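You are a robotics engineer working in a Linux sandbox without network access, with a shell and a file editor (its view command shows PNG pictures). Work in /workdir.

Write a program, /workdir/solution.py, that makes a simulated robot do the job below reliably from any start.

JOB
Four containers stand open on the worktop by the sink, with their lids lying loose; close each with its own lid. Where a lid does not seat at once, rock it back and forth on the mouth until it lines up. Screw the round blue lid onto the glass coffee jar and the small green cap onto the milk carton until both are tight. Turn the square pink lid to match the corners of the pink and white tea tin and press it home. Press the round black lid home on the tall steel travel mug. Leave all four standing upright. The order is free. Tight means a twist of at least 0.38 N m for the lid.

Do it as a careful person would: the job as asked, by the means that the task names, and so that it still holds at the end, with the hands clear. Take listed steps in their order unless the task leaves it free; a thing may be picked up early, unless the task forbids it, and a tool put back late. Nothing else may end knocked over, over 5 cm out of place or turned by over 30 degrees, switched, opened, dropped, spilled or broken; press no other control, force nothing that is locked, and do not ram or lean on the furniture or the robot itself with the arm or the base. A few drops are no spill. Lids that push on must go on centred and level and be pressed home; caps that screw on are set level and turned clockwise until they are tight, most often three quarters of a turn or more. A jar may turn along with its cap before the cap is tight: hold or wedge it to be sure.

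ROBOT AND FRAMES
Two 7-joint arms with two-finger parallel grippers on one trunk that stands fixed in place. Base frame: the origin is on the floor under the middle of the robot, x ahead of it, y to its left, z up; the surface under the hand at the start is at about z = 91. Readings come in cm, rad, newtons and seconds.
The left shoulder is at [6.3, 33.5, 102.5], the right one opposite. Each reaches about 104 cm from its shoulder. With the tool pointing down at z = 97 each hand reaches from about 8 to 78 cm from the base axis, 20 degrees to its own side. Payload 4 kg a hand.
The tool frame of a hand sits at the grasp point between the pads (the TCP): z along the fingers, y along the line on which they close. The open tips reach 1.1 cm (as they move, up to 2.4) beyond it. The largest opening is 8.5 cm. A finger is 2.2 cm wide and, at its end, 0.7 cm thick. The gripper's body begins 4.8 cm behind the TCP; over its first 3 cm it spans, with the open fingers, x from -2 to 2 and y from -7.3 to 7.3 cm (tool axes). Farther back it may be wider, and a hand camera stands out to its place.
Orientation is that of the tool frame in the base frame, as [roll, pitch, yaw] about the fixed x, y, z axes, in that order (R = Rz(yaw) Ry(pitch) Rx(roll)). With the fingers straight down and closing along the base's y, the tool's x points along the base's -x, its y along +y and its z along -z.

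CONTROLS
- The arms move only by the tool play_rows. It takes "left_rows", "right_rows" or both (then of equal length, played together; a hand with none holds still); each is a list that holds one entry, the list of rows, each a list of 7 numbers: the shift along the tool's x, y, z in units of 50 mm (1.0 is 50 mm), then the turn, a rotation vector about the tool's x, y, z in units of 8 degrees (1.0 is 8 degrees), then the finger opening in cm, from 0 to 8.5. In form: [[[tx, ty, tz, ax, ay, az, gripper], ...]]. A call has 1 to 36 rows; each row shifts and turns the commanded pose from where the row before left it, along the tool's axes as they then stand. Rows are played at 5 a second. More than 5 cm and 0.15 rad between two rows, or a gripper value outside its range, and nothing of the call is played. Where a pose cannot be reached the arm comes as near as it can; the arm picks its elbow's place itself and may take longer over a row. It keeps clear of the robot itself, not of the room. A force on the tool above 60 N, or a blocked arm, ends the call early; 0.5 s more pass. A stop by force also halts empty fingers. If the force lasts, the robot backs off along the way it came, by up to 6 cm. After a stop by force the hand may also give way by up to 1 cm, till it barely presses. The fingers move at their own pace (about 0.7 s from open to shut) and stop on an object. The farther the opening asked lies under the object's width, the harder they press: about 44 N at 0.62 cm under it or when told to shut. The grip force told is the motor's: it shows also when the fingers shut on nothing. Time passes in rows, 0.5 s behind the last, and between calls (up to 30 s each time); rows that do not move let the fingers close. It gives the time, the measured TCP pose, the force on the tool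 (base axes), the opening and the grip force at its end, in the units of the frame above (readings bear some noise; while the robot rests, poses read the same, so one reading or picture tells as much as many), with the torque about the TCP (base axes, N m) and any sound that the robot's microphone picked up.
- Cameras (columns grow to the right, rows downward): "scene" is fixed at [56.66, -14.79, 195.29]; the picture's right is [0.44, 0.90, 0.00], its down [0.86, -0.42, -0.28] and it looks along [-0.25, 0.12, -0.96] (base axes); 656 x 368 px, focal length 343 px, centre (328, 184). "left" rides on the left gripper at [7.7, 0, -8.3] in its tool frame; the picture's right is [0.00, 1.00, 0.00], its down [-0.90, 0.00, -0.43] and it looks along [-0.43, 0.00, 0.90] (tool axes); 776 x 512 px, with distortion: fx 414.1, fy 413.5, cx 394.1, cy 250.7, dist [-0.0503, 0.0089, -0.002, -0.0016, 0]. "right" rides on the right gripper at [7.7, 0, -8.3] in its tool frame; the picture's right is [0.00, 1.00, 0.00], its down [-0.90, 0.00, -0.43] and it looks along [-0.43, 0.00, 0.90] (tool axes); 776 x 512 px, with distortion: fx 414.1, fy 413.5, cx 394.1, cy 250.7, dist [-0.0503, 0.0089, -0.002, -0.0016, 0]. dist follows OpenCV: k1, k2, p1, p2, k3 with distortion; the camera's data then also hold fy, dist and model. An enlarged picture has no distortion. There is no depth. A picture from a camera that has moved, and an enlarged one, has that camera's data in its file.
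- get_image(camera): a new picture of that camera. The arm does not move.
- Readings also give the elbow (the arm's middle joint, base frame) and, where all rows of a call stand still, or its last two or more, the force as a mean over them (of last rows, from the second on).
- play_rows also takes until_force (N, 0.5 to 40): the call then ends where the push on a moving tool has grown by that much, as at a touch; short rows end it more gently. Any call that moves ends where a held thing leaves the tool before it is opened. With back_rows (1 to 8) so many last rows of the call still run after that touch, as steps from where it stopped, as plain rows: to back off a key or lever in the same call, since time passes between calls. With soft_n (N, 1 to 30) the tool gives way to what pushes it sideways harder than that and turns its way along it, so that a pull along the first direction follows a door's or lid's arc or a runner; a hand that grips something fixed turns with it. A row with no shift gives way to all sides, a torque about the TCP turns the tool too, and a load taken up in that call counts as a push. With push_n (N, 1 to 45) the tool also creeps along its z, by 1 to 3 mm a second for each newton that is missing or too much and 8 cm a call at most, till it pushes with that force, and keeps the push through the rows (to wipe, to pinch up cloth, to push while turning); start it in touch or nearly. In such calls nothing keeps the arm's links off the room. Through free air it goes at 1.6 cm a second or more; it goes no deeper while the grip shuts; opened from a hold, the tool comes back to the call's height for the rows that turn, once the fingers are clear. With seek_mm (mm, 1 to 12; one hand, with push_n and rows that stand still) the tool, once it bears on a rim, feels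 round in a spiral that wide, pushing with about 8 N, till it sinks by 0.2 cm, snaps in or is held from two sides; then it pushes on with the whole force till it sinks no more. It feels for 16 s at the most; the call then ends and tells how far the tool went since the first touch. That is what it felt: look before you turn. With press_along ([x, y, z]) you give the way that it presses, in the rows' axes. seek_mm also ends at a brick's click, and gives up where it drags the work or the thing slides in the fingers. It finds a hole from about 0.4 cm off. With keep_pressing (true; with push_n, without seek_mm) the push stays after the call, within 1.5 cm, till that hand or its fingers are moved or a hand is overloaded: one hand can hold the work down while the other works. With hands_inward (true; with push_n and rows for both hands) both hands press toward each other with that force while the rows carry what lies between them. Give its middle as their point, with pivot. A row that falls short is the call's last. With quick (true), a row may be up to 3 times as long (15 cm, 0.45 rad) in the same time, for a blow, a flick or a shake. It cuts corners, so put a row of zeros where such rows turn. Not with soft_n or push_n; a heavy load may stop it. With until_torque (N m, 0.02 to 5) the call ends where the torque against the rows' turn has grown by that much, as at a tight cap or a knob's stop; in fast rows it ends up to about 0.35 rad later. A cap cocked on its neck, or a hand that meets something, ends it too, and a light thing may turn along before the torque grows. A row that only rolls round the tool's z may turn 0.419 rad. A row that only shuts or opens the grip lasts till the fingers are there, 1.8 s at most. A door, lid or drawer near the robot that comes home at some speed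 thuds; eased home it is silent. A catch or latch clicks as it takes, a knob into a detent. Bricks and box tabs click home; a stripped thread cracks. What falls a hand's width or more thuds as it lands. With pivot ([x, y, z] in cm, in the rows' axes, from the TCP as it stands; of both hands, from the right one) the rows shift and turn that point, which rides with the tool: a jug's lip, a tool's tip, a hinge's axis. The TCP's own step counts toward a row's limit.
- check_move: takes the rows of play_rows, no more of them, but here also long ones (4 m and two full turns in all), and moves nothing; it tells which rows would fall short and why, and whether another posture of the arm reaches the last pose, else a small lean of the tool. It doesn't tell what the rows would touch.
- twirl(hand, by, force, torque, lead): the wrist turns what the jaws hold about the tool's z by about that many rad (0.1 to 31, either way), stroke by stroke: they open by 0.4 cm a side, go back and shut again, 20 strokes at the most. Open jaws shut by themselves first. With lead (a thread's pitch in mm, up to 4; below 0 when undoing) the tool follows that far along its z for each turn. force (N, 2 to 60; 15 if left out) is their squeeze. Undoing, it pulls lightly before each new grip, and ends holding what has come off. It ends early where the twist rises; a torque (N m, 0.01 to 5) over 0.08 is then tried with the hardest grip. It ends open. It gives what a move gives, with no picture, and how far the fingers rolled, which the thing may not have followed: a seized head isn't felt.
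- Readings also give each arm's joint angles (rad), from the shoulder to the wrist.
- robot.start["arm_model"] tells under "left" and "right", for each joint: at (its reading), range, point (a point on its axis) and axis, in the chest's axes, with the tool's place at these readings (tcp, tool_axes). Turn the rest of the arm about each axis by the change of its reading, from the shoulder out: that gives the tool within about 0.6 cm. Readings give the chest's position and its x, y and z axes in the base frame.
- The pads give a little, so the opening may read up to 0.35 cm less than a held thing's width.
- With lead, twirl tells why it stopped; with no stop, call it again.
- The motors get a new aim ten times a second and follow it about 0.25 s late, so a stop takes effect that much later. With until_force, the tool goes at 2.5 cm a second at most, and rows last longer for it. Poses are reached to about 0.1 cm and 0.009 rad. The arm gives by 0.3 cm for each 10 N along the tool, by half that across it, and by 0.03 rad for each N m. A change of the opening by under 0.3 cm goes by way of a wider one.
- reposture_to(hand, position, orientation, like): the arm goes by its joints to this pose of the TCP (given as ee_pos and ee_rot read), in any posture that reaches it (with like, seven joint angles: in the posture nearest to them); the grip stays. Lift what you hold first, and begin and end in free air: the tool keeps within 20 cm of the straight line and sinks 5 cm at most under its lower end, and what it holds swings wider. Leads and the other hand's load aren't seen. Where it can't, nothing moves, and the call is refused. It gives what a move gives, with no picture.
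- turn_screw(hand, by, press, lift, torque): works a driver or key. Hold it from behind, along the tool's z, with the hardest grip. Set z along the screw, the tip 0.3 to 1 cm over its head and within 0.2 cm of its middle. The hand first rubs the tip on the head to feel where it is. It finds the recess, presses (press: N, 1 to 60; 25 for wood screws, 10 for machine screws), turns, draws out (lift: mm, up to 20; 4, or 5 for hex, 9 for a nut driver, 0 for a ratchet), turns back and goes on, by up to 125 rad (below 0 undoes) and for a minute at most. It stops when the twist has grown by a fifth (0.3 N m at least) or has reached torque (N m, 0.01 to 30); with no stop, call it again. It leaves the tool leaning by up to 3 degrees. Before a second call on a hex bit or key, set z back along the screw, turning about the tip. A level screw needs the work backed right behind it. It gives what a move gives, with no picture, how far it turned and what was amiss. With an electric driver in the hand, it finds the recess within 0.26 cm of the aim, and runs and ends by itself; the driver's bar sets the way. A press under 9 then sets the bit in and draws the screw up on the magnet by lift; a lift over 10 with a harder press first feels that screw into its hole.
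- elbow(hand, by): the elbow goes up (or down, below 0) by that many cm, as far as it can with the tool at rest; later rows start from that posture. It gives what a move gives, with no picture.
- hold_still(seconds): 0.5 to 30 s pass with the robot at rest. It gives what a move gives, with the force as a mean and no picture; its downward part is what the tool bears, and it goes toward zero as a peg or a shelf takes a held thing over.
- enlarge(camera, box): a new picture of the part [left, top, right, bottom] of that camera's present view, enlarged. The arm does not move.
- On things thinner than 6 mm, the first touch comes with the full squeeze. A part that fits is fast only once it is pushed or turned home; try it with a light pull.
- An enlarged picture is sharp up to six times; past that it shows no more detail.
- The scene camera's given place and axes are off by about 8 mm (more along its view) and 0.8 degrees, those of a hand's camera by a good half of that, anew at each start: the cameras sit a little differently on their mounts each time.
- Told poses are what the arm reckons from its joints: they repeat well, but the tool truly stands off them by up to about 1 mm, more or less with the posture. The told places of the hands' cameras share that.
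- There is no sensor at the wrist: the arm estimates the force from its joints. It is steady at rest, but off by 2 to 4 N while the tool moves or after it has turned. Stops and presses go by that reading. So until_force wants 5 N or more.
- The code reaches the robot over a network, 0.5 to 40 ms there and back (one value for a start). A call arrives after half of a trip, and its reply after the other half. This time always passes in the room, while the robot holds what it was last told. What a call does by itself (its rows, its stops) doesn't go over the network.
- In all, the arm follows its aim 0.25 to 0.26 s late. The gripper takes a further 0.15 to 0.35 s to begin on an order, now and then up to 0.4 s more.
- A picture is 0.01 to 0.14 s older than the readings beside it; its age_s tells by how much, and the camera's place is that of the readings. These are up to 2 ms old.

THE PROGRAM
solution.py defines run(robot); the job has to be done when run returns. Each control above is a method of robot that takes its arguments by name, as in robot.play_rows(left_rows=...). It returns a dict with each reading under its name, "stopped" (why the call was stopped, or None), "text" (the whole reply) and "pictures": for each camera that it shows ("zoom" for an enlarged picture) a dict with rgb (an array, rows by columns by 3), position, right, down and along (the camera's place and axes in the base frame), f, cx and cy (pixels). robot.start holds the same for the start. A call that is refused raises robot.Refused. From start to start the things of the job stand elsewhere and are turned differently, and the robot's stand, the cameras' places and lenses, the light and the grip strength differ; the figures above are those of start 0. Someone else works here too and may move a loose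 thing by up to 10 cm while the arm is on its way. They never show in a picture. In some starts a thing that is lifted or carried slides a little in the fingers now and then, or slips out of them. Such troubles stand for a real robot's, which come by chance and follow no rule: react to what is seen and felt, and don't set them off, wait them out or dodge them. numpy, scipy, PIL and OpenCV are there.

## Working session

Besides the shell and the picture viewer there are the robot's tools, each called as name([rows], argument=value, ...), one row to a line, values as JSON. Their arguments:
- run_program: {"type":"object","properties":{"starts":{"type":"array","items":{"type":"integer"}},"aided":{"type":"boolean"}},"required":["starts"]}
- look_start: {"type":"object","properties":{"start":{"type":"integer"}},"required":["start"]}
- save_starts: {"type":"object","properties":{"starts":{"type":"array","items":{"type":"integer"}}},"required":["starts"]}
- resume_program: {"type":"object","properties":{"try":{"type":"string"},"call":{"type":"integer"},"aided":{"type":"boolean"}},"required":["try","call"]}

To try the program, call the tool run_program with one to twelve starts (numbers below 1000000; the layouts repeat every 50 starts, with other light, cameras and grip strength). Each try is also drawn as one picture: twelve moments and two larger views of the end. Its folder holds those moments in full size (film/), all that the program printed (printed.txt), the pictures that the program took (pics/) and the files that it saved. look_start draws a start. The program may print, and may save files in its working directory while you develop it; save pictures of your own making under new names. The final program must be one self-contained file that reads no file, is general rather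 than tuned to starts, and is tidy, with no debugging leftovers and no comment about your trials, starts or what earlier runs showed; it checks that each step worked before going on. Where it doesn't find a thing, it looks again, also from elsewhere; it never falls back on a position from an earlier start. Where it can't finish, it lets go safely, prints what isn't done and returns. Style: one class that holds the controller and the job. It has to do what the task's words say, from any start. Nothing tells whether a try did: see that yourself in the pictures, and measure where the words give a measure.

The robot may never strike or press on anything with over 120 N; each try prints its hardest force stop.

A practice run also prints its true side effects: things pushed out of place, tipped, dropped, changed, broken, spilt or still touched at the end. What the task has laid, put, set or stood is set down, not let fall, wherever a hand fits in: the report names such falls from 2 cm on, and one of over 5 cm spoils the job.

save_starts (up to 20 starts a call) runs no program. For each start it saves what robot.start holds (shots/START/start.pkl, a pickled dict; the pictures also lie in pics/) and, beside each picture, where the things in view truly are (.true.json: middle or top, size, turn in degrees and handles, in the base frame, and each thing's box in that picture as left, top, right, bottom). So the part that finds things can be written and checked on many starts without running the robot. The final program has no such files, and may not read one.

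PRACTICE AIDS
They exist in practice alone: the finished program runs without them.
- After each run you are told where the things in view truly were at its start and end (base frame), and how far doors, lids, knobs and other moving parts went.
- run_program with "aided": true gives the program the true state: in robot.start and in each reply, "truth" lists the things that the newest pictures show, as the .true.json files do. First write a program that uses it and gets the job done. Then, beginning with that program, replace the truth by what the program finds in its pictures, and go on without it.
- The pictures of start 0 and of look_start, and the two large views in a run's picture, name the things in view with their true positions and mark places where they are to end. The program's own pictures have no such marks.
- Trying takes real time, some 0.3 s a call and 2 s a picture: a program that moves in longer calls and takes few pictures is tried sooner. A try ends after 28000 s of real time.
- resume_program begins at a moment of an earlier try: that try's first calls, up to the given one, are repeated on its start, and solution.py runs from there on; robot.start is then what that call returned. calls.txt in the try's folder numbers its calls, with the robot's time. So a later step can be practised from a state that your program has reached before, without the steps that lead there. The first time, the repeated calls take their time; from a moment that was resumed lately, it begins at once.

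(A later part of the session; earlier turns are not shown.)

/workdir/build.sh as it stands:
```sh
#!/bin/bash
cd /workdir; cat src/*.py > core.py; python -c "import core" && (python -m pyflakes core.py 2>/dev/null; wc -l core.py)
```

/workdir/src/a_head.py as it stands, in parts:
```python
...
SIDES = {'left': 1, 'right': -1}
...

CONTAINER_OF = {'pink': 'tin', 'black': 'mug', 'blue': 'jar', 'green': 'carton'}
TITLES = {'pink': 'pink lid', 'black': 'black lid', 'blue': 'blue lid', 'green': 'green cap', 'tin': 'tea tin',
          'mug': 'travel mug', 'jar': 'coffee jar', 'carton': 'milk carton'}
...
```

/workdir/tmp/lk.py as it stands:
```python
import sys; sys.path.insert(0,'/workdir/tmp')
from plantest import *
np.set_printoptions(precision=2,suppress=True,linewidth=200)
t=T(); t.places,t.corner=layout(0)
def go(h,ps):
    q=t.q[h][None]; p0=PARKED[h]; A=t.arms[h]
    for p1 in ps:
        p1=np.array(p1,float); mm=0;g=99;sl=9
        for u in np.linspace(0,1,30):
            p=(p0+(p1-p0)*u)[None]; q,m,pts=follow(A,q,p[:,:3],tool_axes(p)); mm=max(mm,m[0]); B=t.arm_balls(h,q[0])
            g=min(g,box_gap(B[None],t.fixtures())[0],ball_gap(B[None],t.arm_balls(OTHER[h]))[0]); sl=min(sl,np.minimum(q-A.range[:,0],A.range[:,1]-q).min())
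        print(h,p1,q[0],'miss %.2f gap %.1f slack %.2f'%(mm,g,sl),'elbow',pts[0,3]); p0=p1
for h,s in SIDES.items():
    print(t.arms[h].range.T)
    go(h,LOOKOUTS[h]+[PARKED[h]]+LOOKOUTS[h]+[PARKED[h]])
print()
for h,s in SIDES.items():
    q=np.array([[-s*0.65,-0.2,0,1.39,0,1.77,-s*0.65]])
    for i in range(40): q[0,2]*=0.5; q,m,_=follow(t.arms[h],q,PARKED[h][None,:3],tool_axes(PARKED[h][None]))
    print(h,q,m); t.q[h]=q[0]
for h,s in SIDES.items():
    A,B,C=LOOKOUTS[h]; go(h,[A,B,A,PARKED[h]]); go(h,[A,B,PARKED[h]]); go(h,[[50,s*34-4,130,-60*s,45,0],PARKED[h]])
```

```bash
cd /workdir && python - <<'E'
s=open('tmp/lk.py').read(); s=s[:s.index('for h,s in SIDES.items():')]
s+='''for A in ([36,134,28],[37,132,27],[35,134,30]):
  for h,s in SIDES.items(): go(h,[[A[0],17*s-5,A[1],0,A[2],0],[54,17*s-5,133,-10*s,36,0],LOOKOUTS[h][2],PARKED[h]])
'''
open('tmp/lk.py','w').write(s)
E
python tmp/lk.py
```

```text
left [ 36.  12. 134.   0.  28.   0.] [-1.06 -0.32 -1.19  1.   -0.22  1.77 -0.28] miss 0.00 gap 5.1 slack 0.25 elbow [ -1.69  21.31 142.19]
left [ 54.  12. 133. -10.  36.   0.] [-1.87 -0.36 -1.72  0.92 -0.47  1.5   0.08] miss 0.00 gap 4.9 slack 0.27 elbow [  9.37  18.   141.69]
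left [ 50.  28. 130. -60.  45.   0.] [-2.75 -0.27 -1.92  1.17 -1.09  1.92  1.5 ] miss 0.00 gap 4.9 slack 0.12 elbow [ 16.27  27.23 142.92]
left [ 28.  50. 124.   0.  10.   0.] [-2.68  0.24 -2.21  1.36  0.12  1.77  0.5 ] miss 0.01 gap 5.4 slack 0.12 elbow [ -3.25  35.92 143.47]
right [ 36. -22. 134.   0.  28.   0.] [-0.79 -0.3  -0.72  1.14 -0.22  1.73 -0.05] miss 0.00 gap 5.2 slack 0.25 elbow [ -3.64 -24.32 142.54]
right [ 54. -22. 133.  10.  36.   0.] [-0.64  0.18 -1.17  1.04  0.34  1.42 -0.24] miss 0.00 gap 5.2 slack 0.31 elbow [ 10.95 -37.83 144.02]
right [ 50. -36. 130.  60.  45.   0.] [-1.3   0.52 -1.47  1.05 -0.13  1.57  0.99] miss 0.00 gap 4.0 slack 0.47 elbow [ 10.3  -52.93 139.32]
right [ 28. -50. 124.   0.  10.   0.] [-2.62  0.26 -2.19  1.36  0.14  1.77  0.47] miss 0.00 gap 4.0 slack 0.27 elbow [ -3.58 -36.68 143.34]
left [ 37.  12. 132.   0.  27.   0.] [-1.04 -0.3  -1.23  1.06 -0.18  1.71 -0.31] miss 0.00 gap 5.1 slack 0.26 elbow [ -1.43  22.11 142.47]
left [ 54.  12. 133. -10.  36.   0.] [-1.88 -0.35 -1.75  0.92 -0.45  1.49  0.07] miss 0.00 gap 4.9 slack 0.33 elbow [  9.32  18.42 141.85]
left [ 50.  28. 130. -60.  45.   0.] [-2.75 -0.27 -1.93  1.17 -1.09  1.92  1.5 ] miss 0.00 gap 4.9 slack 0.12 elbow [ 16.23  27.27 142.94]
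left [ 28.  50. 124.   0.  10.   0.] [-2.68  0.24 -2.21  1.36  0.12  1.77  0.5 ] miss 0.01 gap 5.4 slack 0.12 elbow [ -3.23  35.87 143.48]
right [ 37. -22. 132.   0.  27.   0.] [-0.77 -0.29 -0.75  1.2  -0.19  1.67 -0.07] miss 0.00 gap 5.2 slack 0.26 elbow [ -3.43 -24.85 142.7 ]
right [ 54. -22. 133.  10.  36.   0.] [-0.62  0.17 -1.14  1.04  0.32  1.42 -0.23] miss 0.00 gap 5.3 slack 0.37 elbow [ 10.77 -37.53 144.07]
right [ 50. -36. 130.  60.  45.   0.] [-1.29  0.46 -1.32  1.05 -0.25  1.59  1.07] miss 0.00 gap 4.4 slack 0.45 elbow [ 10.06 -50.57 140.53]
right [ 28. -50. 124.   0.  10.   0.] [-2.72  0.23 -2.23  1.36  0.1   1.77  0.52] miss 0.18 gap 4.4 slack 0.27 elbow [ -2.92 -35.24 143.59]
left [ 35.  12. 134.   0.  30.   0.] [-1.   -0.4  -1.02  1.05 -0.3   1.75 -0.22] miss 0.00 gap 4.6 slack 0.26 elbow [ -3.84  19.3  141.06]
left [ 54.  12. 133. -10.  36.   0.] [-1.86 -0.38 -1.66  0.92 -0.52  1.51  0.1 ] miss 0.00 gap 4.6 slack 0.29 elbow [  9.49  17.26 141.39]
left [ 50.  28. 130. -60.  45.   0.] [-2.74 -0.27 -1.91  1.17 -1.09  1.93  1.51] miss 0.00 gap 4.8 slack 0.11 elbow [ 16.34  27.16 142.9 ]
left [ 28.  50. 124.   0.  10.   0.] [-2.67  0.24 -2.21  1.36  0.12  1.77  0.49] miss 0.01 gap 5.4 slack 0.11 elbow [ -3.29  36.   143.46]
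right [ 35. -22. 134.   0.  30.   0.] [-0.8  -0.37 -0.64  1.19 -0.29  1.71  0.01] miss 0.00 gap 4.8 slack 0.26 elbow [ -5.34 -22.2  141.56]
right [ 54. -22. 133.  10.  36.   0.] [-0.67  0.2  -1.24  1.03  0.38  1.43 -0.27] miss 0.00 gap 4.8 slack 0.33 elbow [ 11.36 -38.47 143.89]
right [ 50. -36. 130.  60.  45.   0.] [-1.29  0.64 -1.71  1.05  0.09  1.56  0.83] miss 0.00 gap 3.4 slack 0.48 elbow [ 11.58 -56.87 136.72]
right [ 28. -50. 124.   0.  10.   0.] [-2.4   0.34 -2.15  1.36  0.25  1.8   0.32] miss 0.00 gap 3.4 slack 0.25 elbow [ -4.95 -40.97 142.37]
```

```bash
cd /workdir && python - <<'E'
s=open('tmp/lk.py').read(); s=s[:s.index('for A in (')]
s+='''for A in ([36,134,28],[37,132,27]):
  for h,s in SIDES.items(): go(h,[LOOKOUTS[h][2],[54,17*s-5,133,-10*s,36,0],[A[0],17*s-5,A[1],0,A[2],0],PARKED[h]])
'''
open('tmp/lk.py','w').write(s)
E
python tmp/lk.py
```

```text
left [ 50.  28. 130. -60.  45.   0.] [-0.53  0.13 -0.16  1.19 -0.76  1.64  1.3 ] miss 0.00 gap 5.8 slack 0.26 elbow [ 10.49  36.28 144.21]
left [ 54.  12. 133. -10.  36.   0.] [ 0.18  0.19 -0.5   0.93  0.37  1.46 -0.41] miss 0.00 gap 5.7 slack 0.40 elbow [ 13.8   32.22 143.85]
left [ 36.  12. 134.   0.  28.   0.] [ 0.34  0.   -0.59  1.01  0.4   1.81 -0.77] miss 0.00 gap 5.7 slack 0.24 elbow [  6.03  33.69 144.58]
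left [ 28.  50. 124.   0.  10.   0.] [ 0.07 -0.21  0.62  1.39  0.03  1.77  0.56] miss 0.00 gap 5.3 slack 0.24 elbow [ -2.38  34.26 143.72]
right [ 50. -36. 130.  60.  45.   0.] [-0.64  0.23 -0.07  1.08 -0.79  1.8   1.41] miss 0.00 gap 5.6 slack 0.25 elbow [ 13.27 -39.03 143.51]
right [ 54. -22. 133.  10.  36.   0.] [-0.08  0.08 -0.38  1.05  0.1   1.39 -0.1 ] miss 0.00 gap 5.6 slack 0.25 elbow [  9.08 -33.83 144.46]
right [ 36. -22. 134.   0.  28.   0.] [-0.07 -0.19 -0.43  1.15  0.1   1.71 -0.34] miss 0.00 gap 5.7 slack 0.33 elbow [ -2.17 -33.04 143.78]
right [ 28. -50. 124.   0.  10.   0.] [-0.18 -0.18  0.46  1.39 -0.03  1.77  0.63] miss 0.00 gap 5.4 slack 0.27 elbow [ -1.13 -32.28 143.97]
left [ 50.  28. 130. -60.  45.   0.] [-0.53  0.13 -0.16  1.19 -0.76  1.64  1.3 ] miss 0.00 gap 5.8 slack 0.26 elbow [ 10.49  36.28 144.21]
left [ 54.  12. 133. -10.  36.   0.] [ 0.18  0.19 -0.5   0.93  0.37  1.46 -0.41] miss 0.00 gap 5.7 slack 0.40 elbow [ 13.8   32.22 143.85]
left [ 37.  12. 132.   0.  27.   0.] [ 0.3  -0.   -0.58  1.07  0.36  1.74 -0.76] miss 0.00 gap 5.7 slack 0.30 elbow [  5.86  33.73 144.58]
left [ 28.  50. 124.   0.  10.   0.] [ 0.03 -0.2   0.6   1.39  0.02  1.77  0.57] miss 0.00 gap 5.4 slack 0.27 elbow [ -2.18  33.91 143.77]
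right [ 50. -36. 130.  60.  45.   0.] [-0.64  0.23 -0.07  1.08 -0.79  1.8   1.41] miss 0.00 gap 5.6 slack 0.25 elbow [ 13.27 -39.03 143.51]
right [ 54. -22. 133.  10.  36.   0.] [-0.08  0.08 -0.38  1.05  0.1   1.39 -0.1 ] miss 0.00 gap 5.6 slack 0.25 elbow [  9.08 -33.83 144.46]
right [ 37. -22. 132.   0.  27.   0.] [-0.07 -0.18 -0.42  1.21  0.09  1.66 -0.34] miss 0.00 gap 5.7 slack 0.39 elbow [ -1.93 -33.04 143.83]
right [ 28. -50. 124.   0.  10.   0.] [-0.2  -0.18  0.44  1.39 -0.03  1.77  0.64] miss 0.00 gap 5.4 slack 0.27 elbow [ -1.03 -32.14 143.98]
```

```bash
cd /workdir && python - <<'E'
a=open('src/a_head.py').read()
i=a.index('LOOKOUTS'); j=a.index('\nCONTAINER_OF')
a=a[:i]+"""LOOKOUTS = {hand: np.array([[50, 32 * side - 4, 130, -60 * side, 45, 0], [54, 17 * side - 5, 134, -10 * side, 35, 0],
                            [36, 17 * side - 5, 134, 0, 28, 0]], float) for hand, side in SIDES.items()}
"""+a[j:]
open('src/a_head.py','w').write(a)
E
./build.sh
```

```text
1011 core.py
```

run_program(starts=[0,53,55,107,58,59,67,69], aided=true)

```text
start 0: the program ran to its end; ended at 79 s after 41 calls; force stops 0; side effects: none; picture: runs/015_start0/film.png
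truly, at the start (base frame, cm): coffee jar middle [38.0, 4.4, 99.1], turned 65.0 degrees; tea tin middle [58.0, -27.3, 96.6], turned -4.0 degrees; long life milk carton middle [50.8, -14.5, 101.1], turned 93.0 degrees; travel mug middle [53.8, 5.3, 98.6], turned 71.0 degrees; lid middle [30.0, -28.0, 91.9], turned 90.0 degrees; lid middle [28.0, -14.0, 92.3], turned 90.0 degrees; lid middle [28.0, 16.0, 92.5], turned 90.0 degrees; lid middle [28.0, 0.0, 91.5], turned 90.0 degrees; washing-up liquid pump middle [66.7, -29.2, 109.4], slid to -0.0 (shut 0.0, open 1.3); lid middle [72.0, -9.2, 112.0], turned 90.0 degrees
truly, at the end (base frame, cm): coffee jar middle [38.0, 4.4, 99.1], turned 65.0 degrees; tea tin middle [58.0, -27.3, 96.6], turned -4.0 degrees; long life milk carton middle [50.8, -14.5, 101.1], turned 93.0 degrees; travel mug middle [53.8, 5.3, 98.6], turned 71.0 degrees; lid middle [35.6, -27.5, 91.9], turned 61.0 degrees; washing-up liquid pump middle [66.7, -29.2, 109.4], slid to -0.0 (shut 0.0, open 1.3); lid middle [28.0, -14.0, 92.3], turned 90.0 degrees; washing-up liquid middle [67.8, -29.2, 98.6], turned 90.0 degrees; lid middle [72.0, -9.2, 112.0], turned 90.0 degrees; lid middle [28.0, 0.0, 91.5], turned 90.0 degrees; water bottle middle [72.0, -9.2, 101.6], turned 90.0 degrees; sponge middle [72.0, -20.2, 92.6]
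truly, parts that move: washing-up liquid pump slides from 0 (shut) to 13 (open) mm: -0 at the start, -0 to -0 on the way, -0 at the end
EXC stopped in row 12 (right hand): the held thing left the tool; the commanded pose is now the measured one

start 53: the program ran to its end; ended at 479 s after 263 calls; force stops 0; side effects: milk is still touched; picture: runs/015_start53/film.png
truly, at the start (base frame, cm): coffee jar middle [58.0, -12.5, 99.1], turned 43.0 degrees; tea tin middle [66.1, -24.7, 96.6], turned -25.0 degrees; long life milk carton middle [69.3, 8.8, 101.1], turned -120.0 degrees; travel mug middle [51.5, 23.3, 98.6], turned 39.0 degrees; lid middle [38.0, -9.0, 92.3], turned 90.0 degrees; lid middle [40.0, -23.0, 91.9], turned 90.0 degrees; lid middle [38.0, 21.0, 92.5], turned 90.0 degrees; lid middle [38.0, 5.0, 91.5], turned 90.0 degrees
truly, at the end (base frame, cm): coffee jar middle [58.6, -12.6, 99.1], turned 23.0 degrees; tea tin middle [66.1, -24.7, 96.6], turned -25.0 degrees; long life milk carton middle [69.2, 7.2, 101.2], turned 169.0 degrees; travel mug middle [51.5, 23.3, 98.6], turned 39.0 degrees; lid middle [69.3, 7.2, 111.1], turned -169.0 degrees; lid middle [51.5, 23.3, 107.0], turned 105.0 degrees; lid middle [82.0, -5.8, 112.0], turned 90.0 degrees; lid middle [58.6, -12.6, 106.3], turned 146.0 degrees; water bottle middle [82.0, -5.8, 101.6], turned 90.0 degrees; top left service counter drawer middle [52.5, 3.4, 78.7], slid to 0.0 (shut 0.0, open 47.5); lid middle [66.1, -24.7, 101.7], turned -25.0 degrees; sponge middle [82.0, -16.8, 92.6]; washing-up liquid pump middle [76.7, -25.8, 109.4], slid to -0.0 (shut 0.0, open 1.3); washing-up liquid middle [77.8, -25.8, 98.6], turned 90.0 degrees; second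 left service counter drawer middle [52.5, 3.4, 64.2], slid to 0.0 (shut 0.0, open 47.5)
truly, parts that move: tap spout turns from 0 (shut) to 60 (open) degrees: 0 at the start, 0 to 0 on the way, 0 at the end; washing-up liquid pump slides from 0 (shut) to 13 (open) mm: -0 at the start, -0 to -0 on the way, -0 at the end; top left service counter drawer slides from 0 (shut) to 475 (open) mm: 0 at the start, 0 to 0 on the way, 0 at the end; second left service counter drawer slides from 0 (shut) to 475 (open) mm: 0 at the start, 0 to 0 on the way, 0 at the end
EXC the fingers have no proper hold of the green cap

start 55: the program ran to its end; ended at 507 s after 296 calls; force stops 0; side effects: milk is still touched; picture: runs/015_start55/film.png
truly, at the start (base frame, cm): coffee jar middle [40.2, -7.8, 99.1], turned 79.0 degrees; tea tin middle [39.2, -22.7, 96.6], turned 88.0 degrees; long life milk carton middle [57.1, 18.6, 101.1], turned -110.0 degrees; travel mug middle [46.4, 5.0, 98.6], turned -142.0 degrees; lid middle [30.0, -18.0, 91.9], turned 90.0 degrees; lid middle [28.0, -4.0, 92.3], turned 90.0 degrees; lid middle [28.0, 10.0, 91.5], turned 90.0 degrees; lid middle [28.0, 26.0, 92.5], turned 90.0 degrees; washing-up liquid pump middle [66.7, -24.4, 109.4], slid to -0.0 (shut 0.0, open 1.3); lid middle [72.0, -4.4, 112.0], turned 90.0 degrees; washing-up liquid middle [67.8, -24.4, 98.6], turned 90.0 degrees; water bottle middle [72.0, -4.4, 101.6], turned 90.0 degrees; top left service counter drawer middle [42.5, 8.4, 78.7], slid to 0.0 (shut 0.0, open 47.5)
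truly, at the end (base frame, cm): tea tin middle [39.3, -22.8, 96.6], turned 88.0 degrees; long life milk carton middle [57.6, 17.0, 101.3], turned -156.0 degrees; travel mug middle [46.4, 5.0, 98.6], turned -142.0 degrees; lid middle [57.9, 16.8, 111.2], turned -166.0 degrees; lid middle [46.4, 5.0, 107.0], turned 120.0 degrees; lid middle [40.5, -8.0, 106.3], turned -179.0 degrees; lid middle [72.0, -4.4, 112.0], turned 90.0 degrees; water bottle middle [72.0, -4.4, 101.6], turned 90.0 degrees; top left service counter drawer middle [42.5, 8.4, 78.7], slid to 0.0 (shut 0.0, open 47.5); lid middle [39.3, -22.8, 101.7], turned 89.0 degrees; sponge middle [72.0, -15.4, 92.6]; washing-up liquid pump middle [66.7, -24.4, 109.4], slid to -0.0 (shut 0.0, open 1.3)
truly, parts that move: washing-up liquid pump slides from 0 (shut) to 13 (open) mm: -0 at the start, -0 to -0 on the way, -0 at the end; top left service counter drawer slides from 0 (shut) to 475 (open) mm: 0 at the start, 0 to 0 on the way, 0 at the end; tap spout turns from 0 (shut) to 60 (open) degrees: 0 at the start, 0 to 0 on the way, 0 at the end; second left service counter drawer slides from 0 (shut) to 475 (open) mm: 0 at the start, 0 to 0 on the way, 0 at the end
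EXC the fingers have no proper hold of the green cap

start 107: the program ran to its end; ended at 338 s after 197 calls; force stops 0; side effects: coffee jar is still touched; picture: runs/015_start107/film.png
truly, at the start (base frame, cm): coffee jar middle [45.5, -7.7, 99.1], turned 162.0 degrees; tea tin middle [48.0, -24.1, 96.6], turned 162.0 degrees; long life milk carton middle [48.1, 8.1, 101.1], turned 106.0 degrees; travel mug middle [60.8, 8.9, 98.6], turned -156.0 degrees; lid middle [30.0, -18.0, 91.9], turned 90.0 degrees; lid middle [28.0, 10.0, 91.5], turned 90.0 degrees; lid middle [28.0, -4.0, 92.3], turned 90.0 degrees; lid middle [28.0, 26.0, 92.5], turned 90.0 degrees; washing-up liquid pump middle [66.7, -18.3, 109.4], slid to -0.0 (shut 0.0, open 1.3); lid middle [72.0, 1.7, 112.0], turned 90.0 degrees; washing-up liquid middle [67.8, -18.3, 98.6], turned 90.0 degrees; water bottle middle [72.0, 1.7, 101.6], turned 90.0 degrees
truly, at the end (base frame, cm): coffee jar middle [45.9, -8.1, 99.2], turned 130.0 degrees; tea tin middle [48.1, -24.1, 96.6], turned 162.0 degrees; long life milk carton middle [48.1, 8.1, 101.1], turned 106.0 degrees; travel mug middle [60.8, 8.9, 98.6], turned -156.0 degrees; lid middle [45.9, -8.1, 106.4], turned 118.0 degrees; lid middle [48.1, -24.1, 101.7], turned 72.0 degrees; lid middle [60.8, 8.9, 107.2], turned 150.0 degrees; washing-up liquid pump middle [66.7, -18.3, 109.4], slid to -0.0 (shut 0.0, open 1.3); washing-up liquid middle [67.8, -18.3, 98.6], turned 90.0 degrees; sponge middle [72.0, -9.3, 92.6]; water bottle middle [72.0, 1.7, 101.6], turned 90.0 degrees; lid middle [72.0, 1.7, 112.0], turned 90.0 degrees; plug middle [72.2, -37.0, 92.6], turned -90.0 degrees
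truly, parts that move: washing-up liquid pump slides from 0 (shut) to 13 (open) mm: -0 at the start, -0 to -0 on the way, -0 at the end; tap spout turns from 0 (shut) to 60 (open) degrees: 0 at the start, 0 to 0 on the way, 0 at the end; tap lever turns from 0 (shut) to 40 (open) degrees: -0 at the start, -0 to -0 on the way, -0 at the end
EXC a pose is out of reach of the right hand

start 58: the program ran to its end; ended at 510 s after 279 calls; force stops 0; side effects: milk was pushed out of place; picture: runs/015_start58/film.png
truly, at the start (base frame, cm): coffee jar middle [50.4, -15.6, 99.1], turned -9.0 degrees; tea tin middle [66.4, -26.2, 96.6], turned -51.0 degrees; long life milk carton middle [77.3, 0.0, 101.1], turned -59.0 degrees; travel mug middle [59.8, 7.7, 98.6], turned -93.0 degrees; lid middle [38.0, 16.0, 92.5], turned 90.0 degrees; lid middle [38.0, -14.0, 92.3], turned 90.0 degrees; lid middle [38.0, 0.0, 91.5], turned 90.0 degrees; lid middle [40.0, -28.0, 91.9], turned 90.0 degrees
truly, at the end (base frame, cm): coffee jar middle [50.3, -15.4, 99.1], turned -29.0 degrees; tea tin middle [66.4, -26.2, 96.6], turned -51.0 degrees; long life milk carton middle [78.3, -0.9, 101.1], turned -125.0 degrees; travel mug middle [59.8, 7.7, 98.6], turned -93.0 degrees; lid middle [50.3, -15.4, 106.3], turned 161.0 degrees
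truly, parts that move: washing-up liquid pump slides from 0 (shut) to 13 (open) mm: -0 at the start, -0 to -0 on the way, -0 at the end; tap spout turns from 0 (shut) to 60 (open) degrees: 0 at the start, 0 to 0 on the way, 0 at the end; top left service counter drawer slides from 0 (shut) to 475 (open) mm: 0 at the start, 0 to 0 on the way, 0 at the end; second left service counter drawer slides from 0 (shut) to 475 (open) mm: 0 at the start, 0 to 0 on the way, 0 at the end

start 59: the program ran to its end; ended at 517 s after 306 calls; force stops 0; side effects: milk is still touched; picture: runs/015_start59/film.png
truly, at the start (base frame, cm): coffee jar middle [49.1, -9.2, 99.1], turned -141.0 degrees; tea tin middle [53.0, -34.7, 96.6], turned 111.0 degrees; long life milk carton middle [49.4, 5.0, 101.1], turned -126.0 degrees; travel mug middle [46.5, 21.1, 98.6], turned 138.0 degrees; lid middle [28.0, -14.0, 92.3], turned 90.0 degrees; lid middle [28.0, 16.0, 92.5], turned 90.0 degrees; lid middle [30.0, -28.0, 91.9], turned 90.0 degrees; washing-up liquid pump middle [61.7, -25.0, 109.4], slid to -0.0 (shut 0.0, open 1.3); lid middle [28.0, 0.0, 91.5], turned 90.0 degrees; lid middle [67.0, -5.0, 112.0], turned 90.0 degrees; washing-up liquid middle [62.8, -25.0, 98.6], turned 90.0 degrees; water bottle middle [67.0, -5.0, 101.6], turned 90.0 degrees
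truly, at the end (base frame, cm): coffee jar middle [49.1, -9.4, 99.1], turned -159.0 degrees; tea tin middle [53.1, -34.7, 96.6], turned 111.0 degrees; long life milk carton middle [49.7, 3.9, 101.2], turned -169.0 degrees; travel mug middle [46.5, 21.1, 98.6], turned 138.0 degrees; lid middle [49.8, 3.7, 111.2], turned -162.0 degrees; lid middle [49.1, -9.4, 106.3], turned 162.0 degrees; lid middle [46.5, 21.1, 107.0], turned 105.0 degrees; lid middle [67.0, -5.0, 112.0], turned 90.0 degrees; water bottle middle [67.0, -5.0, 101.6], turned 90.0 degrees; top left service counter drawer middle [42.5, -1.6, 78.7], slid to 0.0 (shut 0.0, open 47.5); sponge middle [67.0, -16.0, 92.6]; washing-up liquid middle [62.8, -25.0, 98.6], turned 90.0 degrees; second left service counter drawer middle [42.5, -1.6, 64.2], slid to 0.0 (shut 0.0, open 47.5)
truly, parts that move: washing-up liquid pump slides from 0 (shut) to 13 (open) mm: -0 at the start, -0 to -0 on the way, -0 at the end; tap spout turns from 0 (shut) to 60 (open) degrees: 0 at the start, 0 to 0 on the way, 0 at the end; top left service counter drawer slides from 0 (shut) to 475 (open) mm: 0 at the start, 0 to 0 on the way, 0 at the end; second left service counter drawer slides from 0 (shut) to 475 (open) mm: 0 at the start, 0 to 0 on the way, 0 at the end; tap lever turns from 0 (shut) to 40 (open) degrees: -0 at the start, -0 to -0 on the way, -0 at the end
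EXC the fingers have no proper hold of the green cap

start 67: the program ran to its end; ended at 144 s after 80 calls; force stops 0; side effects: none; picture: runs/015_start67/film.png
truly, at the start (base frame, cm): coffee jar middle [43.5, -10.2, 99.1], turned 115.0 degrees; tea tin middle [60.9, -21.1, 96.6], turned 135.0 degrees; long life milk carton middle [65.9, 2.6, 101.1], turned -151.0 degrees; travel mug middle [52.3, 7.4, 98.6], turned 56.0 degrees; lid middle [33.0, 21.0, 92.5], turned 90.0 degrees; lid middle [33.0, 5.0, 91.5], turned 90.0 degrees; lid middle [33.0, -9.0, 92.3], turned 90.0 degrees; lid middle [35.0, -23.0, 91.9], turned 90.0 degrees; washing-up liquid pump middle [71.7, -26.7, 109.4], slid to -0.0 (shut 0.0, open 1.3); lid middle [77.0, -6.7, 112.0], turned 90.0 degrees
truly, at the end (base frame, cm): coffee jar middle [43.5, -10.2, 99.1], turned 115.0 degrees; tea tin middle [60.9, -21.1, 96.6], turned 135.0 degrees; long life milk carton middle [65.9, 2.6, 101.1], turned -151.0 degrees; travel mug middle [52.3, 7.4, 98.6], turned 56.0 degrees; lid middle [41.4, 23.6, 92.5], turned 134.0 degrees; lid middle [33.0, 5.0, 91.5], turned 90.0 degrees; lid middle [33.0, -9.0, 92.3], turned 90.0 degrees; tap spout middle [70.0, -61.1, 118.2], turned to 0.0 degrees (shut 0.0, open 60.0)
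truly, parts that move: washing-up liquid pump slides from 0 (shut) to 13 (open) mm: -0 at the start, -0 to -0 on the way, -0 at the end; tap spout turns from 0 (shut) to 60 (open) degrees: 0 at the start, 0 to 0 on the way, 0 at the end; top left service counter drawer slides from 0 (shut) to 475 (open) mm: 0 at the start, 0 to 0 on the way, 0 at the end; second left service counter drawer slides from 0 (shut) to 475 (open) mm: 0 at the start, 0 to 0 on the way, 0 at the end
EXC stopped in row 3 (left hand): the held thing left the tool; the commanded pose is now the measured one

start 69: the program ran to its end; ended at 543 s after 306 calls; force stops 0; side effects: none; picture: runs/015_start69/film.png
truly, at the start (base frame, cm): coffee jar middle [65.9, -1.1, 99.1], turned -178.0 degrees; tea tin middle [55.0, -23.6, 96.6], turned 52.0 degrees; long life milk carton middle [77.2, 25.7, 101.1], turned 112.0 degrees; travel mug middle [64.5, 25.7, 98.6], turned -101.0 degrees; lid middle [38.0, -9.0, 92.3], turned 90.0 degrees; lid middle [38.0, 21.0, 92.5], turned 90.0 degrees; lid middle [38.0, 5.0, 91.5], turned 90.0 degrees; lid middle [40.0, -23.0, 91.9], turned 90.0 degrees
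truly, at the end (base frame, cm): coffee jar middle [66.0, -1.2, 99.1], turned 172.0 degrees; tea tin middle [55.0, -23.6, 96.6], turned 53.0 degrees; long life milk carton middle [77.1, 25.0, 101.1], turned -32.0 degrees; travel mug middle [64.5, 25.7, 98.6], turned -101.0 degrees; lid middle [55.0, -23.6, 101.7], turned 52.0 degrees
truly, parts that move: washing-up liquid pump slides from 0 (shut) to 13 (open) mm: -0 at the start, -0 to -0 on the way, -0 at the end
```

```bash
cd /workdir; grep -h "^END\|MOVED" runs/015*/log.txt; cat > lg.sh <<'E'
#!/bin/bash
# lg.sh run pattern before after [exclude]
f=$(ls -d /workdir/runs/*$1 | tail -1)/log.txt; n=$(grep -n "$2" $f | tail -1 | cut -d: -f1); a=$((n-$3)); [ $a -lt 1 ] && a=1
sed -n "$a,$((n+$4))p" $f | grep -v "shoot\|^  \|^Trace\|JOINTS${5:+\|$5}" | sed 's/tighten\///; s/close\///; s/feel_to\/move//; s/  */ /g; s/\[ /[/g; s/, /,/g; s/the torque grew by the amount asked/TORQUE/' | cut -c1-${W:-250}
E
chmod +x lg.sh; ./lg.sh 015_start53 ^PLAN 0 60 "twist\|take"; echo; ./lg.sh 015_start59 ^PLAN 0 90 "twist\|take\|fingers\|screw [lr]"; echo; ./lg.sh 015_start0 ^Trace 3 0;  ./lg.sh 015_start67 ^Trace 3 0; grep LOAD runs/015_start67/log.txt; echo; ./lg.sh 015_start107 ^Trace 6 0; grep "press" runs/015_start107/log.txt | tail -3 | cut -c1-250
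```

```text
END closed set() real 106 robot 78.7
END closed {'pink', 'black'} real 636 robot 337.7
END closed {'black', 'pink', 'blue'} real 847 robot 479.2
END closed {'pink', 'blue', 'black'} real 914 robot 507.5
END closed {'green', 'blue', 'pink', 'black'} real 884 robot 509.8
END closed {'black', 'blue', 'pink'} real 990 robot 517.4
END closed {'pink'} real 227 robot 143.6
END closed {'pink', 'blue', 'green', 'black'} real 958 robot 543.2
PLAN right [90. 60. 88. 12. 1.] 7.5 28.0 75.0 5.843307975377423
223 394.7 fingers r [28.1 -50. 124.05 0.09 9.91 0.2 ] F [-2.6,1.5,-0.3] T [-0.19,-0.4,-0.09] w 0.41 
224 400.3 approach/move r [59.91 8.54 119.87 29.88 88.02 -0.24] F [1.4,-1.7,1.5] T [-0.23,-0.13,0.15] w 0.41 
227 408.6 approach/ r [59.86 8.74 102.96 29.94 88.02 -0.25] F [-0.9,1.8,-0.3] T [0.02,-0.05,-0.1] w 0.41 
228 411.1 settle/ r [62.4 7.3 103.04 30.17 88.02 0.23] F [1.1,-1.4,0.1] T [-0.02,-0.01,0.19] w 0.41 
229 411.9 settle r [62.49 7.18 102.99 30.22 87.91 0.25] F [1.2,-0.7,0.5] T [-0.1,0.02,0.11] w 0.41 
239 429.4 screw/swing l [69.06 9.19 113.54 -67.68 27.79 0.08] F [-1.1,0.5,6.0] T [-0.35,0.23,0.06] w 2.73 green[69.3,8.8,111.3]y49t0z110.7 
241 432.3 screw/fingers l [69.05 9.19 113.54 -67.81 27.79 0.38] F [-0.5,1.2,-0.4] T [-0.27,0.04,0.04] w 4.09 green[69.3,8.8,111.3]y49t0z110.7 
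243 436.6 screw l [68.83 8.79 113.17 7.89 27.39 0.18] F [0.4,0.3,0.1] T [0.04,0.17,0.11] w 4.09 
244 438.1 screw/grip/fingers l [68.83 8.73 113.28 7.83 27.39 0.08] F [-0.3,-1.3,0.0] T [0.01,-0.02,0.0] w 2.73 carton[69.3,8.8,101.2]y-120t0z91.0 green[69.3,8.8,111.3]y50t0z110.7 
245 442.4 screw/swing l [69.07 9.2 113.18 -67.16 27.62 0.54] F [-0.6,-0.6,6.4] T [-0.04,-0.12,0.05] w 2.73 carton[69.3,8.9,101.2]y-120t0z91.0 green[69.3,8.9,111.2]y-25t0z110.6 
247 445.3 screw/fingers l [69.03 9.16 113.17 -67.28 27.56 0.64] F [-1.0,0.4,1.7] T [-0.06,0.0,0.05] w 4.09 carton[69.2,8.8,101.1]y-120t0z91.0 
249 449.3 screw l [68.9 8.84 113.37 7.53 27.1 0.39] F [0.0,0.9,-1.1] T [-0.1,0.06,-0.09] w 4.09 
250 450.6 screw/grip/fingers l [68.88 8.75 113.34 7.53 27.1 0.39] F [0.2,-0.1,-1.0] T [-0.12,0.06,-0.08] w 2.67 carton[69.2,8.8,101.2]y-120t0z91.0 green[69.2,8.9,111.2]y-24t0z110.6 
251 455.0 screw/swing l [69.13 9.4 113.3 -67.21 27.22 1. ] F [-2.6,2.1,6.0] T [0.01,-0.13,0.24] w 2.73 carton[69.1,9.3,101.2]y-134t1z91.0 green[69.3,9.2,111.2]y-99t1z110.6 
253 458.0 screw/fingers l [69.14 9.38 113.29 -67.42 27.22 1.15] F [-0.6,1.9,0.4] T [-0.36,0.12,0.06] w 4.09 carton[69.1,9.4,101.2]y-133t1z91.0 green[69.2,9.3,111.2]y-98t1z110.6 
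255 462.2 screw l [68.74 8.48 113.39 7.33 27.39 -0.34] F [-0.9,0.8,-0.2] T [-0.02,0.01,-0.13] w 4.09 
256 463.5 screw/grip/fingers l [68.77 8.58 113.39 7.3 27.5 -0.18] F [1.1,2.2,1.3] T [0.08,0.13,-0.06] w 2.73 carton[69.2,9.1,101.3]y-133t2z90.9 green[69.4,8.7,111.2]y-98t2z110.6 
257 467.9 screw/swing l [68.8 8.68 113.3 -67.32 28.31 -1.49] F [0.1,-2.7,8.3] T [-0.39,0.31,0.29] w 2.67 carton[69.0,7.7,101.3]y168t3z90.9 green[69.0,8.1,111.2]y-171t3z110.6 
259 471.3 screw/fingers l [68.81 8.62 113.32 -67.38 28.2 -1.6 ] F [-1.7,0.6,0.2] T [-0.08,-0.06,0.11] w 4.09 carton[69.2,7.3,101.2]y168t1z91.0 green[69.3,7.2,111.1]y-170t1z110.6 
261 475.3 screw l [68.81 9.16 113.4 7.27 28.59 0.83] F [-1.3,0.8,2.6] T [-0.22,0.07,-0.07] w 4.09 carton[70.8,7.3,101.6]y169t9z90.7 green[72.4,7.3,111.4]y-169t9z110.6 
262 476.9 screw/grip/fingers l [68.8 9.14 113.55 7.22 28.71 0.63] F [-1.5,-0.1,3.6] T [-0.1,0.05,0.05] w 1.48 carton[70.8,8.0,101.6]y169t10z90.7 green[72.4,8.6,111.4]y-170t10z110.6 
263 479.2 screw/grip/fingers l [68.79 9.15 113.55 7.11 28.71 0.73] F [0.0,1.0,-0.4] T [-0.04,0.05,-0.04] w 8.53 carton[69.2,7.2,101.2]y169t0z91.0 green[69.3,7.2,111.1]y-169t0z110.6 

PLAN right [90. 75. 45. 16.5 1. ] -85.0 40.0 40.0 7.109923109293588
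248 420.5 approach/move r [40.68 5.88 120.12 38.56 45.09 -0.23] F [1.7,2.3,-0.6] T [-0.01,0.06,-0.26] w 0.39 
251 426.7 approach/ r [40.59 5.76 108.63 39.05 44.86 0.15] F [1.0,-1.1,3.2] T [-0.19,0.25,0.13] w 0.39 
252 428.4 settle/ r [43.04 4.07 108.69 39.16 44.86 0.15] F [-1.2,0.1,-2.9] T [0.18,-0.3,-0.01] w 0.39 
264 445.7 screw/swing l [50.04 5.78 113.54 -125. 40.11 0.03] F [-0.9,-0.6,5.0] T [0.19,-0.17,-0.06] w 2.73 carton[49.5,5.0,101.1]y-127t0z91.0 green[49.5,5.0,111.3]y71t0z110.8 
270 455.4 screw/swing l [50.07 5.84 113.48 -124.92 39.88 -0.29] F [-1.7,1.4,6.6] T [-0.09,-0.17,0.07] w 2.69 green[49.5,5.0,111.3]y31t0z110.7 
276 465.7 screw/swing l [50.23 5.76 113.26 -125.39 40.11 0.38] F [-2.5,1.8,7.8] T [-0.01,-0.21,0.05] w 2.73 green[49.6,4.9,111.2]y-9t0z110.7 
282 476.2 screw/swing l [49.99 5.7 113.28 -124.78 39.71 -0.33] F [-1.7,-1.0,6.6] T [0.16,-0.09,0.11] w 2.69 green[49.5,5.0,111.2]y-50t0z110.6 
288 486.5 screw/swing l [50.04 5.84 113.32 -124.81 40.11 0.25] F [0.4,0.5,4.5] T [0.07,-0.11,-0.01] w 2.73 carton[49.5,5.0,101.2]y-127t0z91.0 green[49.5,5.0,111.1]y-89t0z110.6 
294 496.6 screw/swing l [50.21 5.82 113.56 -124.57 40.17 0.6 ] F [2.3,-1.6,5.6] T [0.2,-0.61,0.21] w 2.73 carton[49.7,5.0,101.1]y-146t0z91.0 green[49.7,5.0,111.1]y-128t0z110.6 
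300 507.5 screw/swing l [50.1 5.39 113.41 -124.85 39.82 -0.07] F [0.6,-6.1,6.0] T [-0.04,-0.38,0.44] w 2.69 carton[49.4,4.4,101.2]y-173t0z91.0 green[49.4,4.5,111.1]y-167t0z110.5 
END closed {'black','blue','pink'} real 990 robot 517.4

39 72.8 pick/take/grip/fingers r [29.98 -27.91 92.81 89.64 22.12 0.08] F [1.0,0.8,-0.9] T [0.1,0.02,0.11] w 8.16 
40 75.7 pick/move r [30.09 -27.98 119.99 89.86 22. 0.19] F [-0.3,1.6,-1.0] T [-0.09,-0.1,-0.23] w 8.16 pink[30.1,-28.1,119.1]y90t0z118.2 
41 78.7 put/approach/move r [39.32 -27.15 119.89 41.23 21.89 0.08] F [0.7,2.0,-1.5] T [-0.27,-0.2,0.1] w 6.99 pink[35.6,-27.5,91.9]y61t0z91.0 ['heard: thud','stopped in row 12 (right hand): the held thing left the tool; ']
78 139.6 pick/take/grip/fingers l [33.05 20.94 93.45 -60.22 12.2 -0.02] F [-0.4,-0.9,1.7] T [0.02,-0.04,-0.07] w 8.11 
79 142.5 pick/move l [33.1 20.91 119.88 -60.24 12.2 -0.09] F [0.1,1.6,-0.7] T [-0.2,-0.07,-0.05] w 7.45 black[36.5,22.3,95.1]y119t115z89.4 ['heard: thud']
80 143.6 put/approach/move l [33.8 20.51 119.81 -59.55 12.09 -0.09] F [1.1,0.3,0.0] T [0.02,0.05,-0.15] w 7.06 black[41.4,23.6,92.5]y134t180z91.0 ['stopped in row 3 (left hand): the held thing left the tool; ']
LOAD [-0.95 -0.    2.74] [-0.79  0.    1.71]
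LOAD [-1.01 -0.    2.71] [-0.95 -0.    2.74]
LOAD [-1.01  0.04  2.73] [-1.01 -0.    2.71]

192 330.2 screw r [45.51 -7.76 107.73 -9.82 15.53 -0.09] F [0.2,0.1,-1.7] T [-0.03,0.02,0.0] w 8.05 
193 331.6 screw/grip/fingers r [45.51 -7.8 107.75 -9.88 15.47 -0.31] F [-1.6,0.4,1.1] T [-0.4,-0.11,-0.04] w 6.51 blue[45.9,-7.9,106.4]y125t1z105.1 
194 332.8 screw/swing r [45.53 -7.87 107.72 -13.11 15.7 -0.36] F [2.2,-0.6,-0.5] T [-0.1,0.2,-0.11] w 6.51 jar[45.9,-8.1,99.2]y133t1z91.0 blue[45.9,-8.0,106.4]y122t1z105.0 ['stopped in row 4 (right hand): TORQUE; ']
195 334.7 screw/swing r [45.41 -7.85 107.7 -19.56 15.81 -0.69] F [-2.2,-3.1,1.9] T [-0.22,0.04,1.38] w 6.51 jar[45.7,-8.1,99.2]y128t1z91.0 blue[45.8,-8.0,106.4]y116t1z105.0 
196 335.8 screw/twist r [45.42 -7.85 107.71 -19.68 15.81 -0.69] F [-1.2,-2.4,1.5] T [-0.29,0.16,1.34] w 6.51 
197 337.7 screw/fingers r [45.45 -7.91 107.71 -18.31 16.1 -0.31] F [-0.1,-0.5,1.2] T [0.1,0.04,0.01] w 8.01 jar[45.9,-8.1,99.2]y130t0z91.0 blue[45.9,-8.1,106.4]y118t0z105.0 ["right hand out of reach,approached as far as the arm can: row 1 (row 1: the
99 165.6 put/press/move l [ 60.64   8.98 111.78 -29.84  12.03   0.31] F [-0.3, -2.2, 2.0] T [0.17, 0.04, -0.02] w 0.49  
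100 168.1 put/press l [ 60.59   8.91 111.26 -29.74  13.64   0.7 ] F [-0.9, 1.7, 34.7] T [0.28, 0.36, -0.13] w 0.49  black[60.8, 8.9, 107.2]y150t0z105.6 ['heard: snap']
101 169.6 put/press/move l [ 60.73   8.91 113.55 -29.84  11.97   0.31] F [1.1, 0.3, 0.9] T [0.13, 0.08, -0.17] w 0.49  
```

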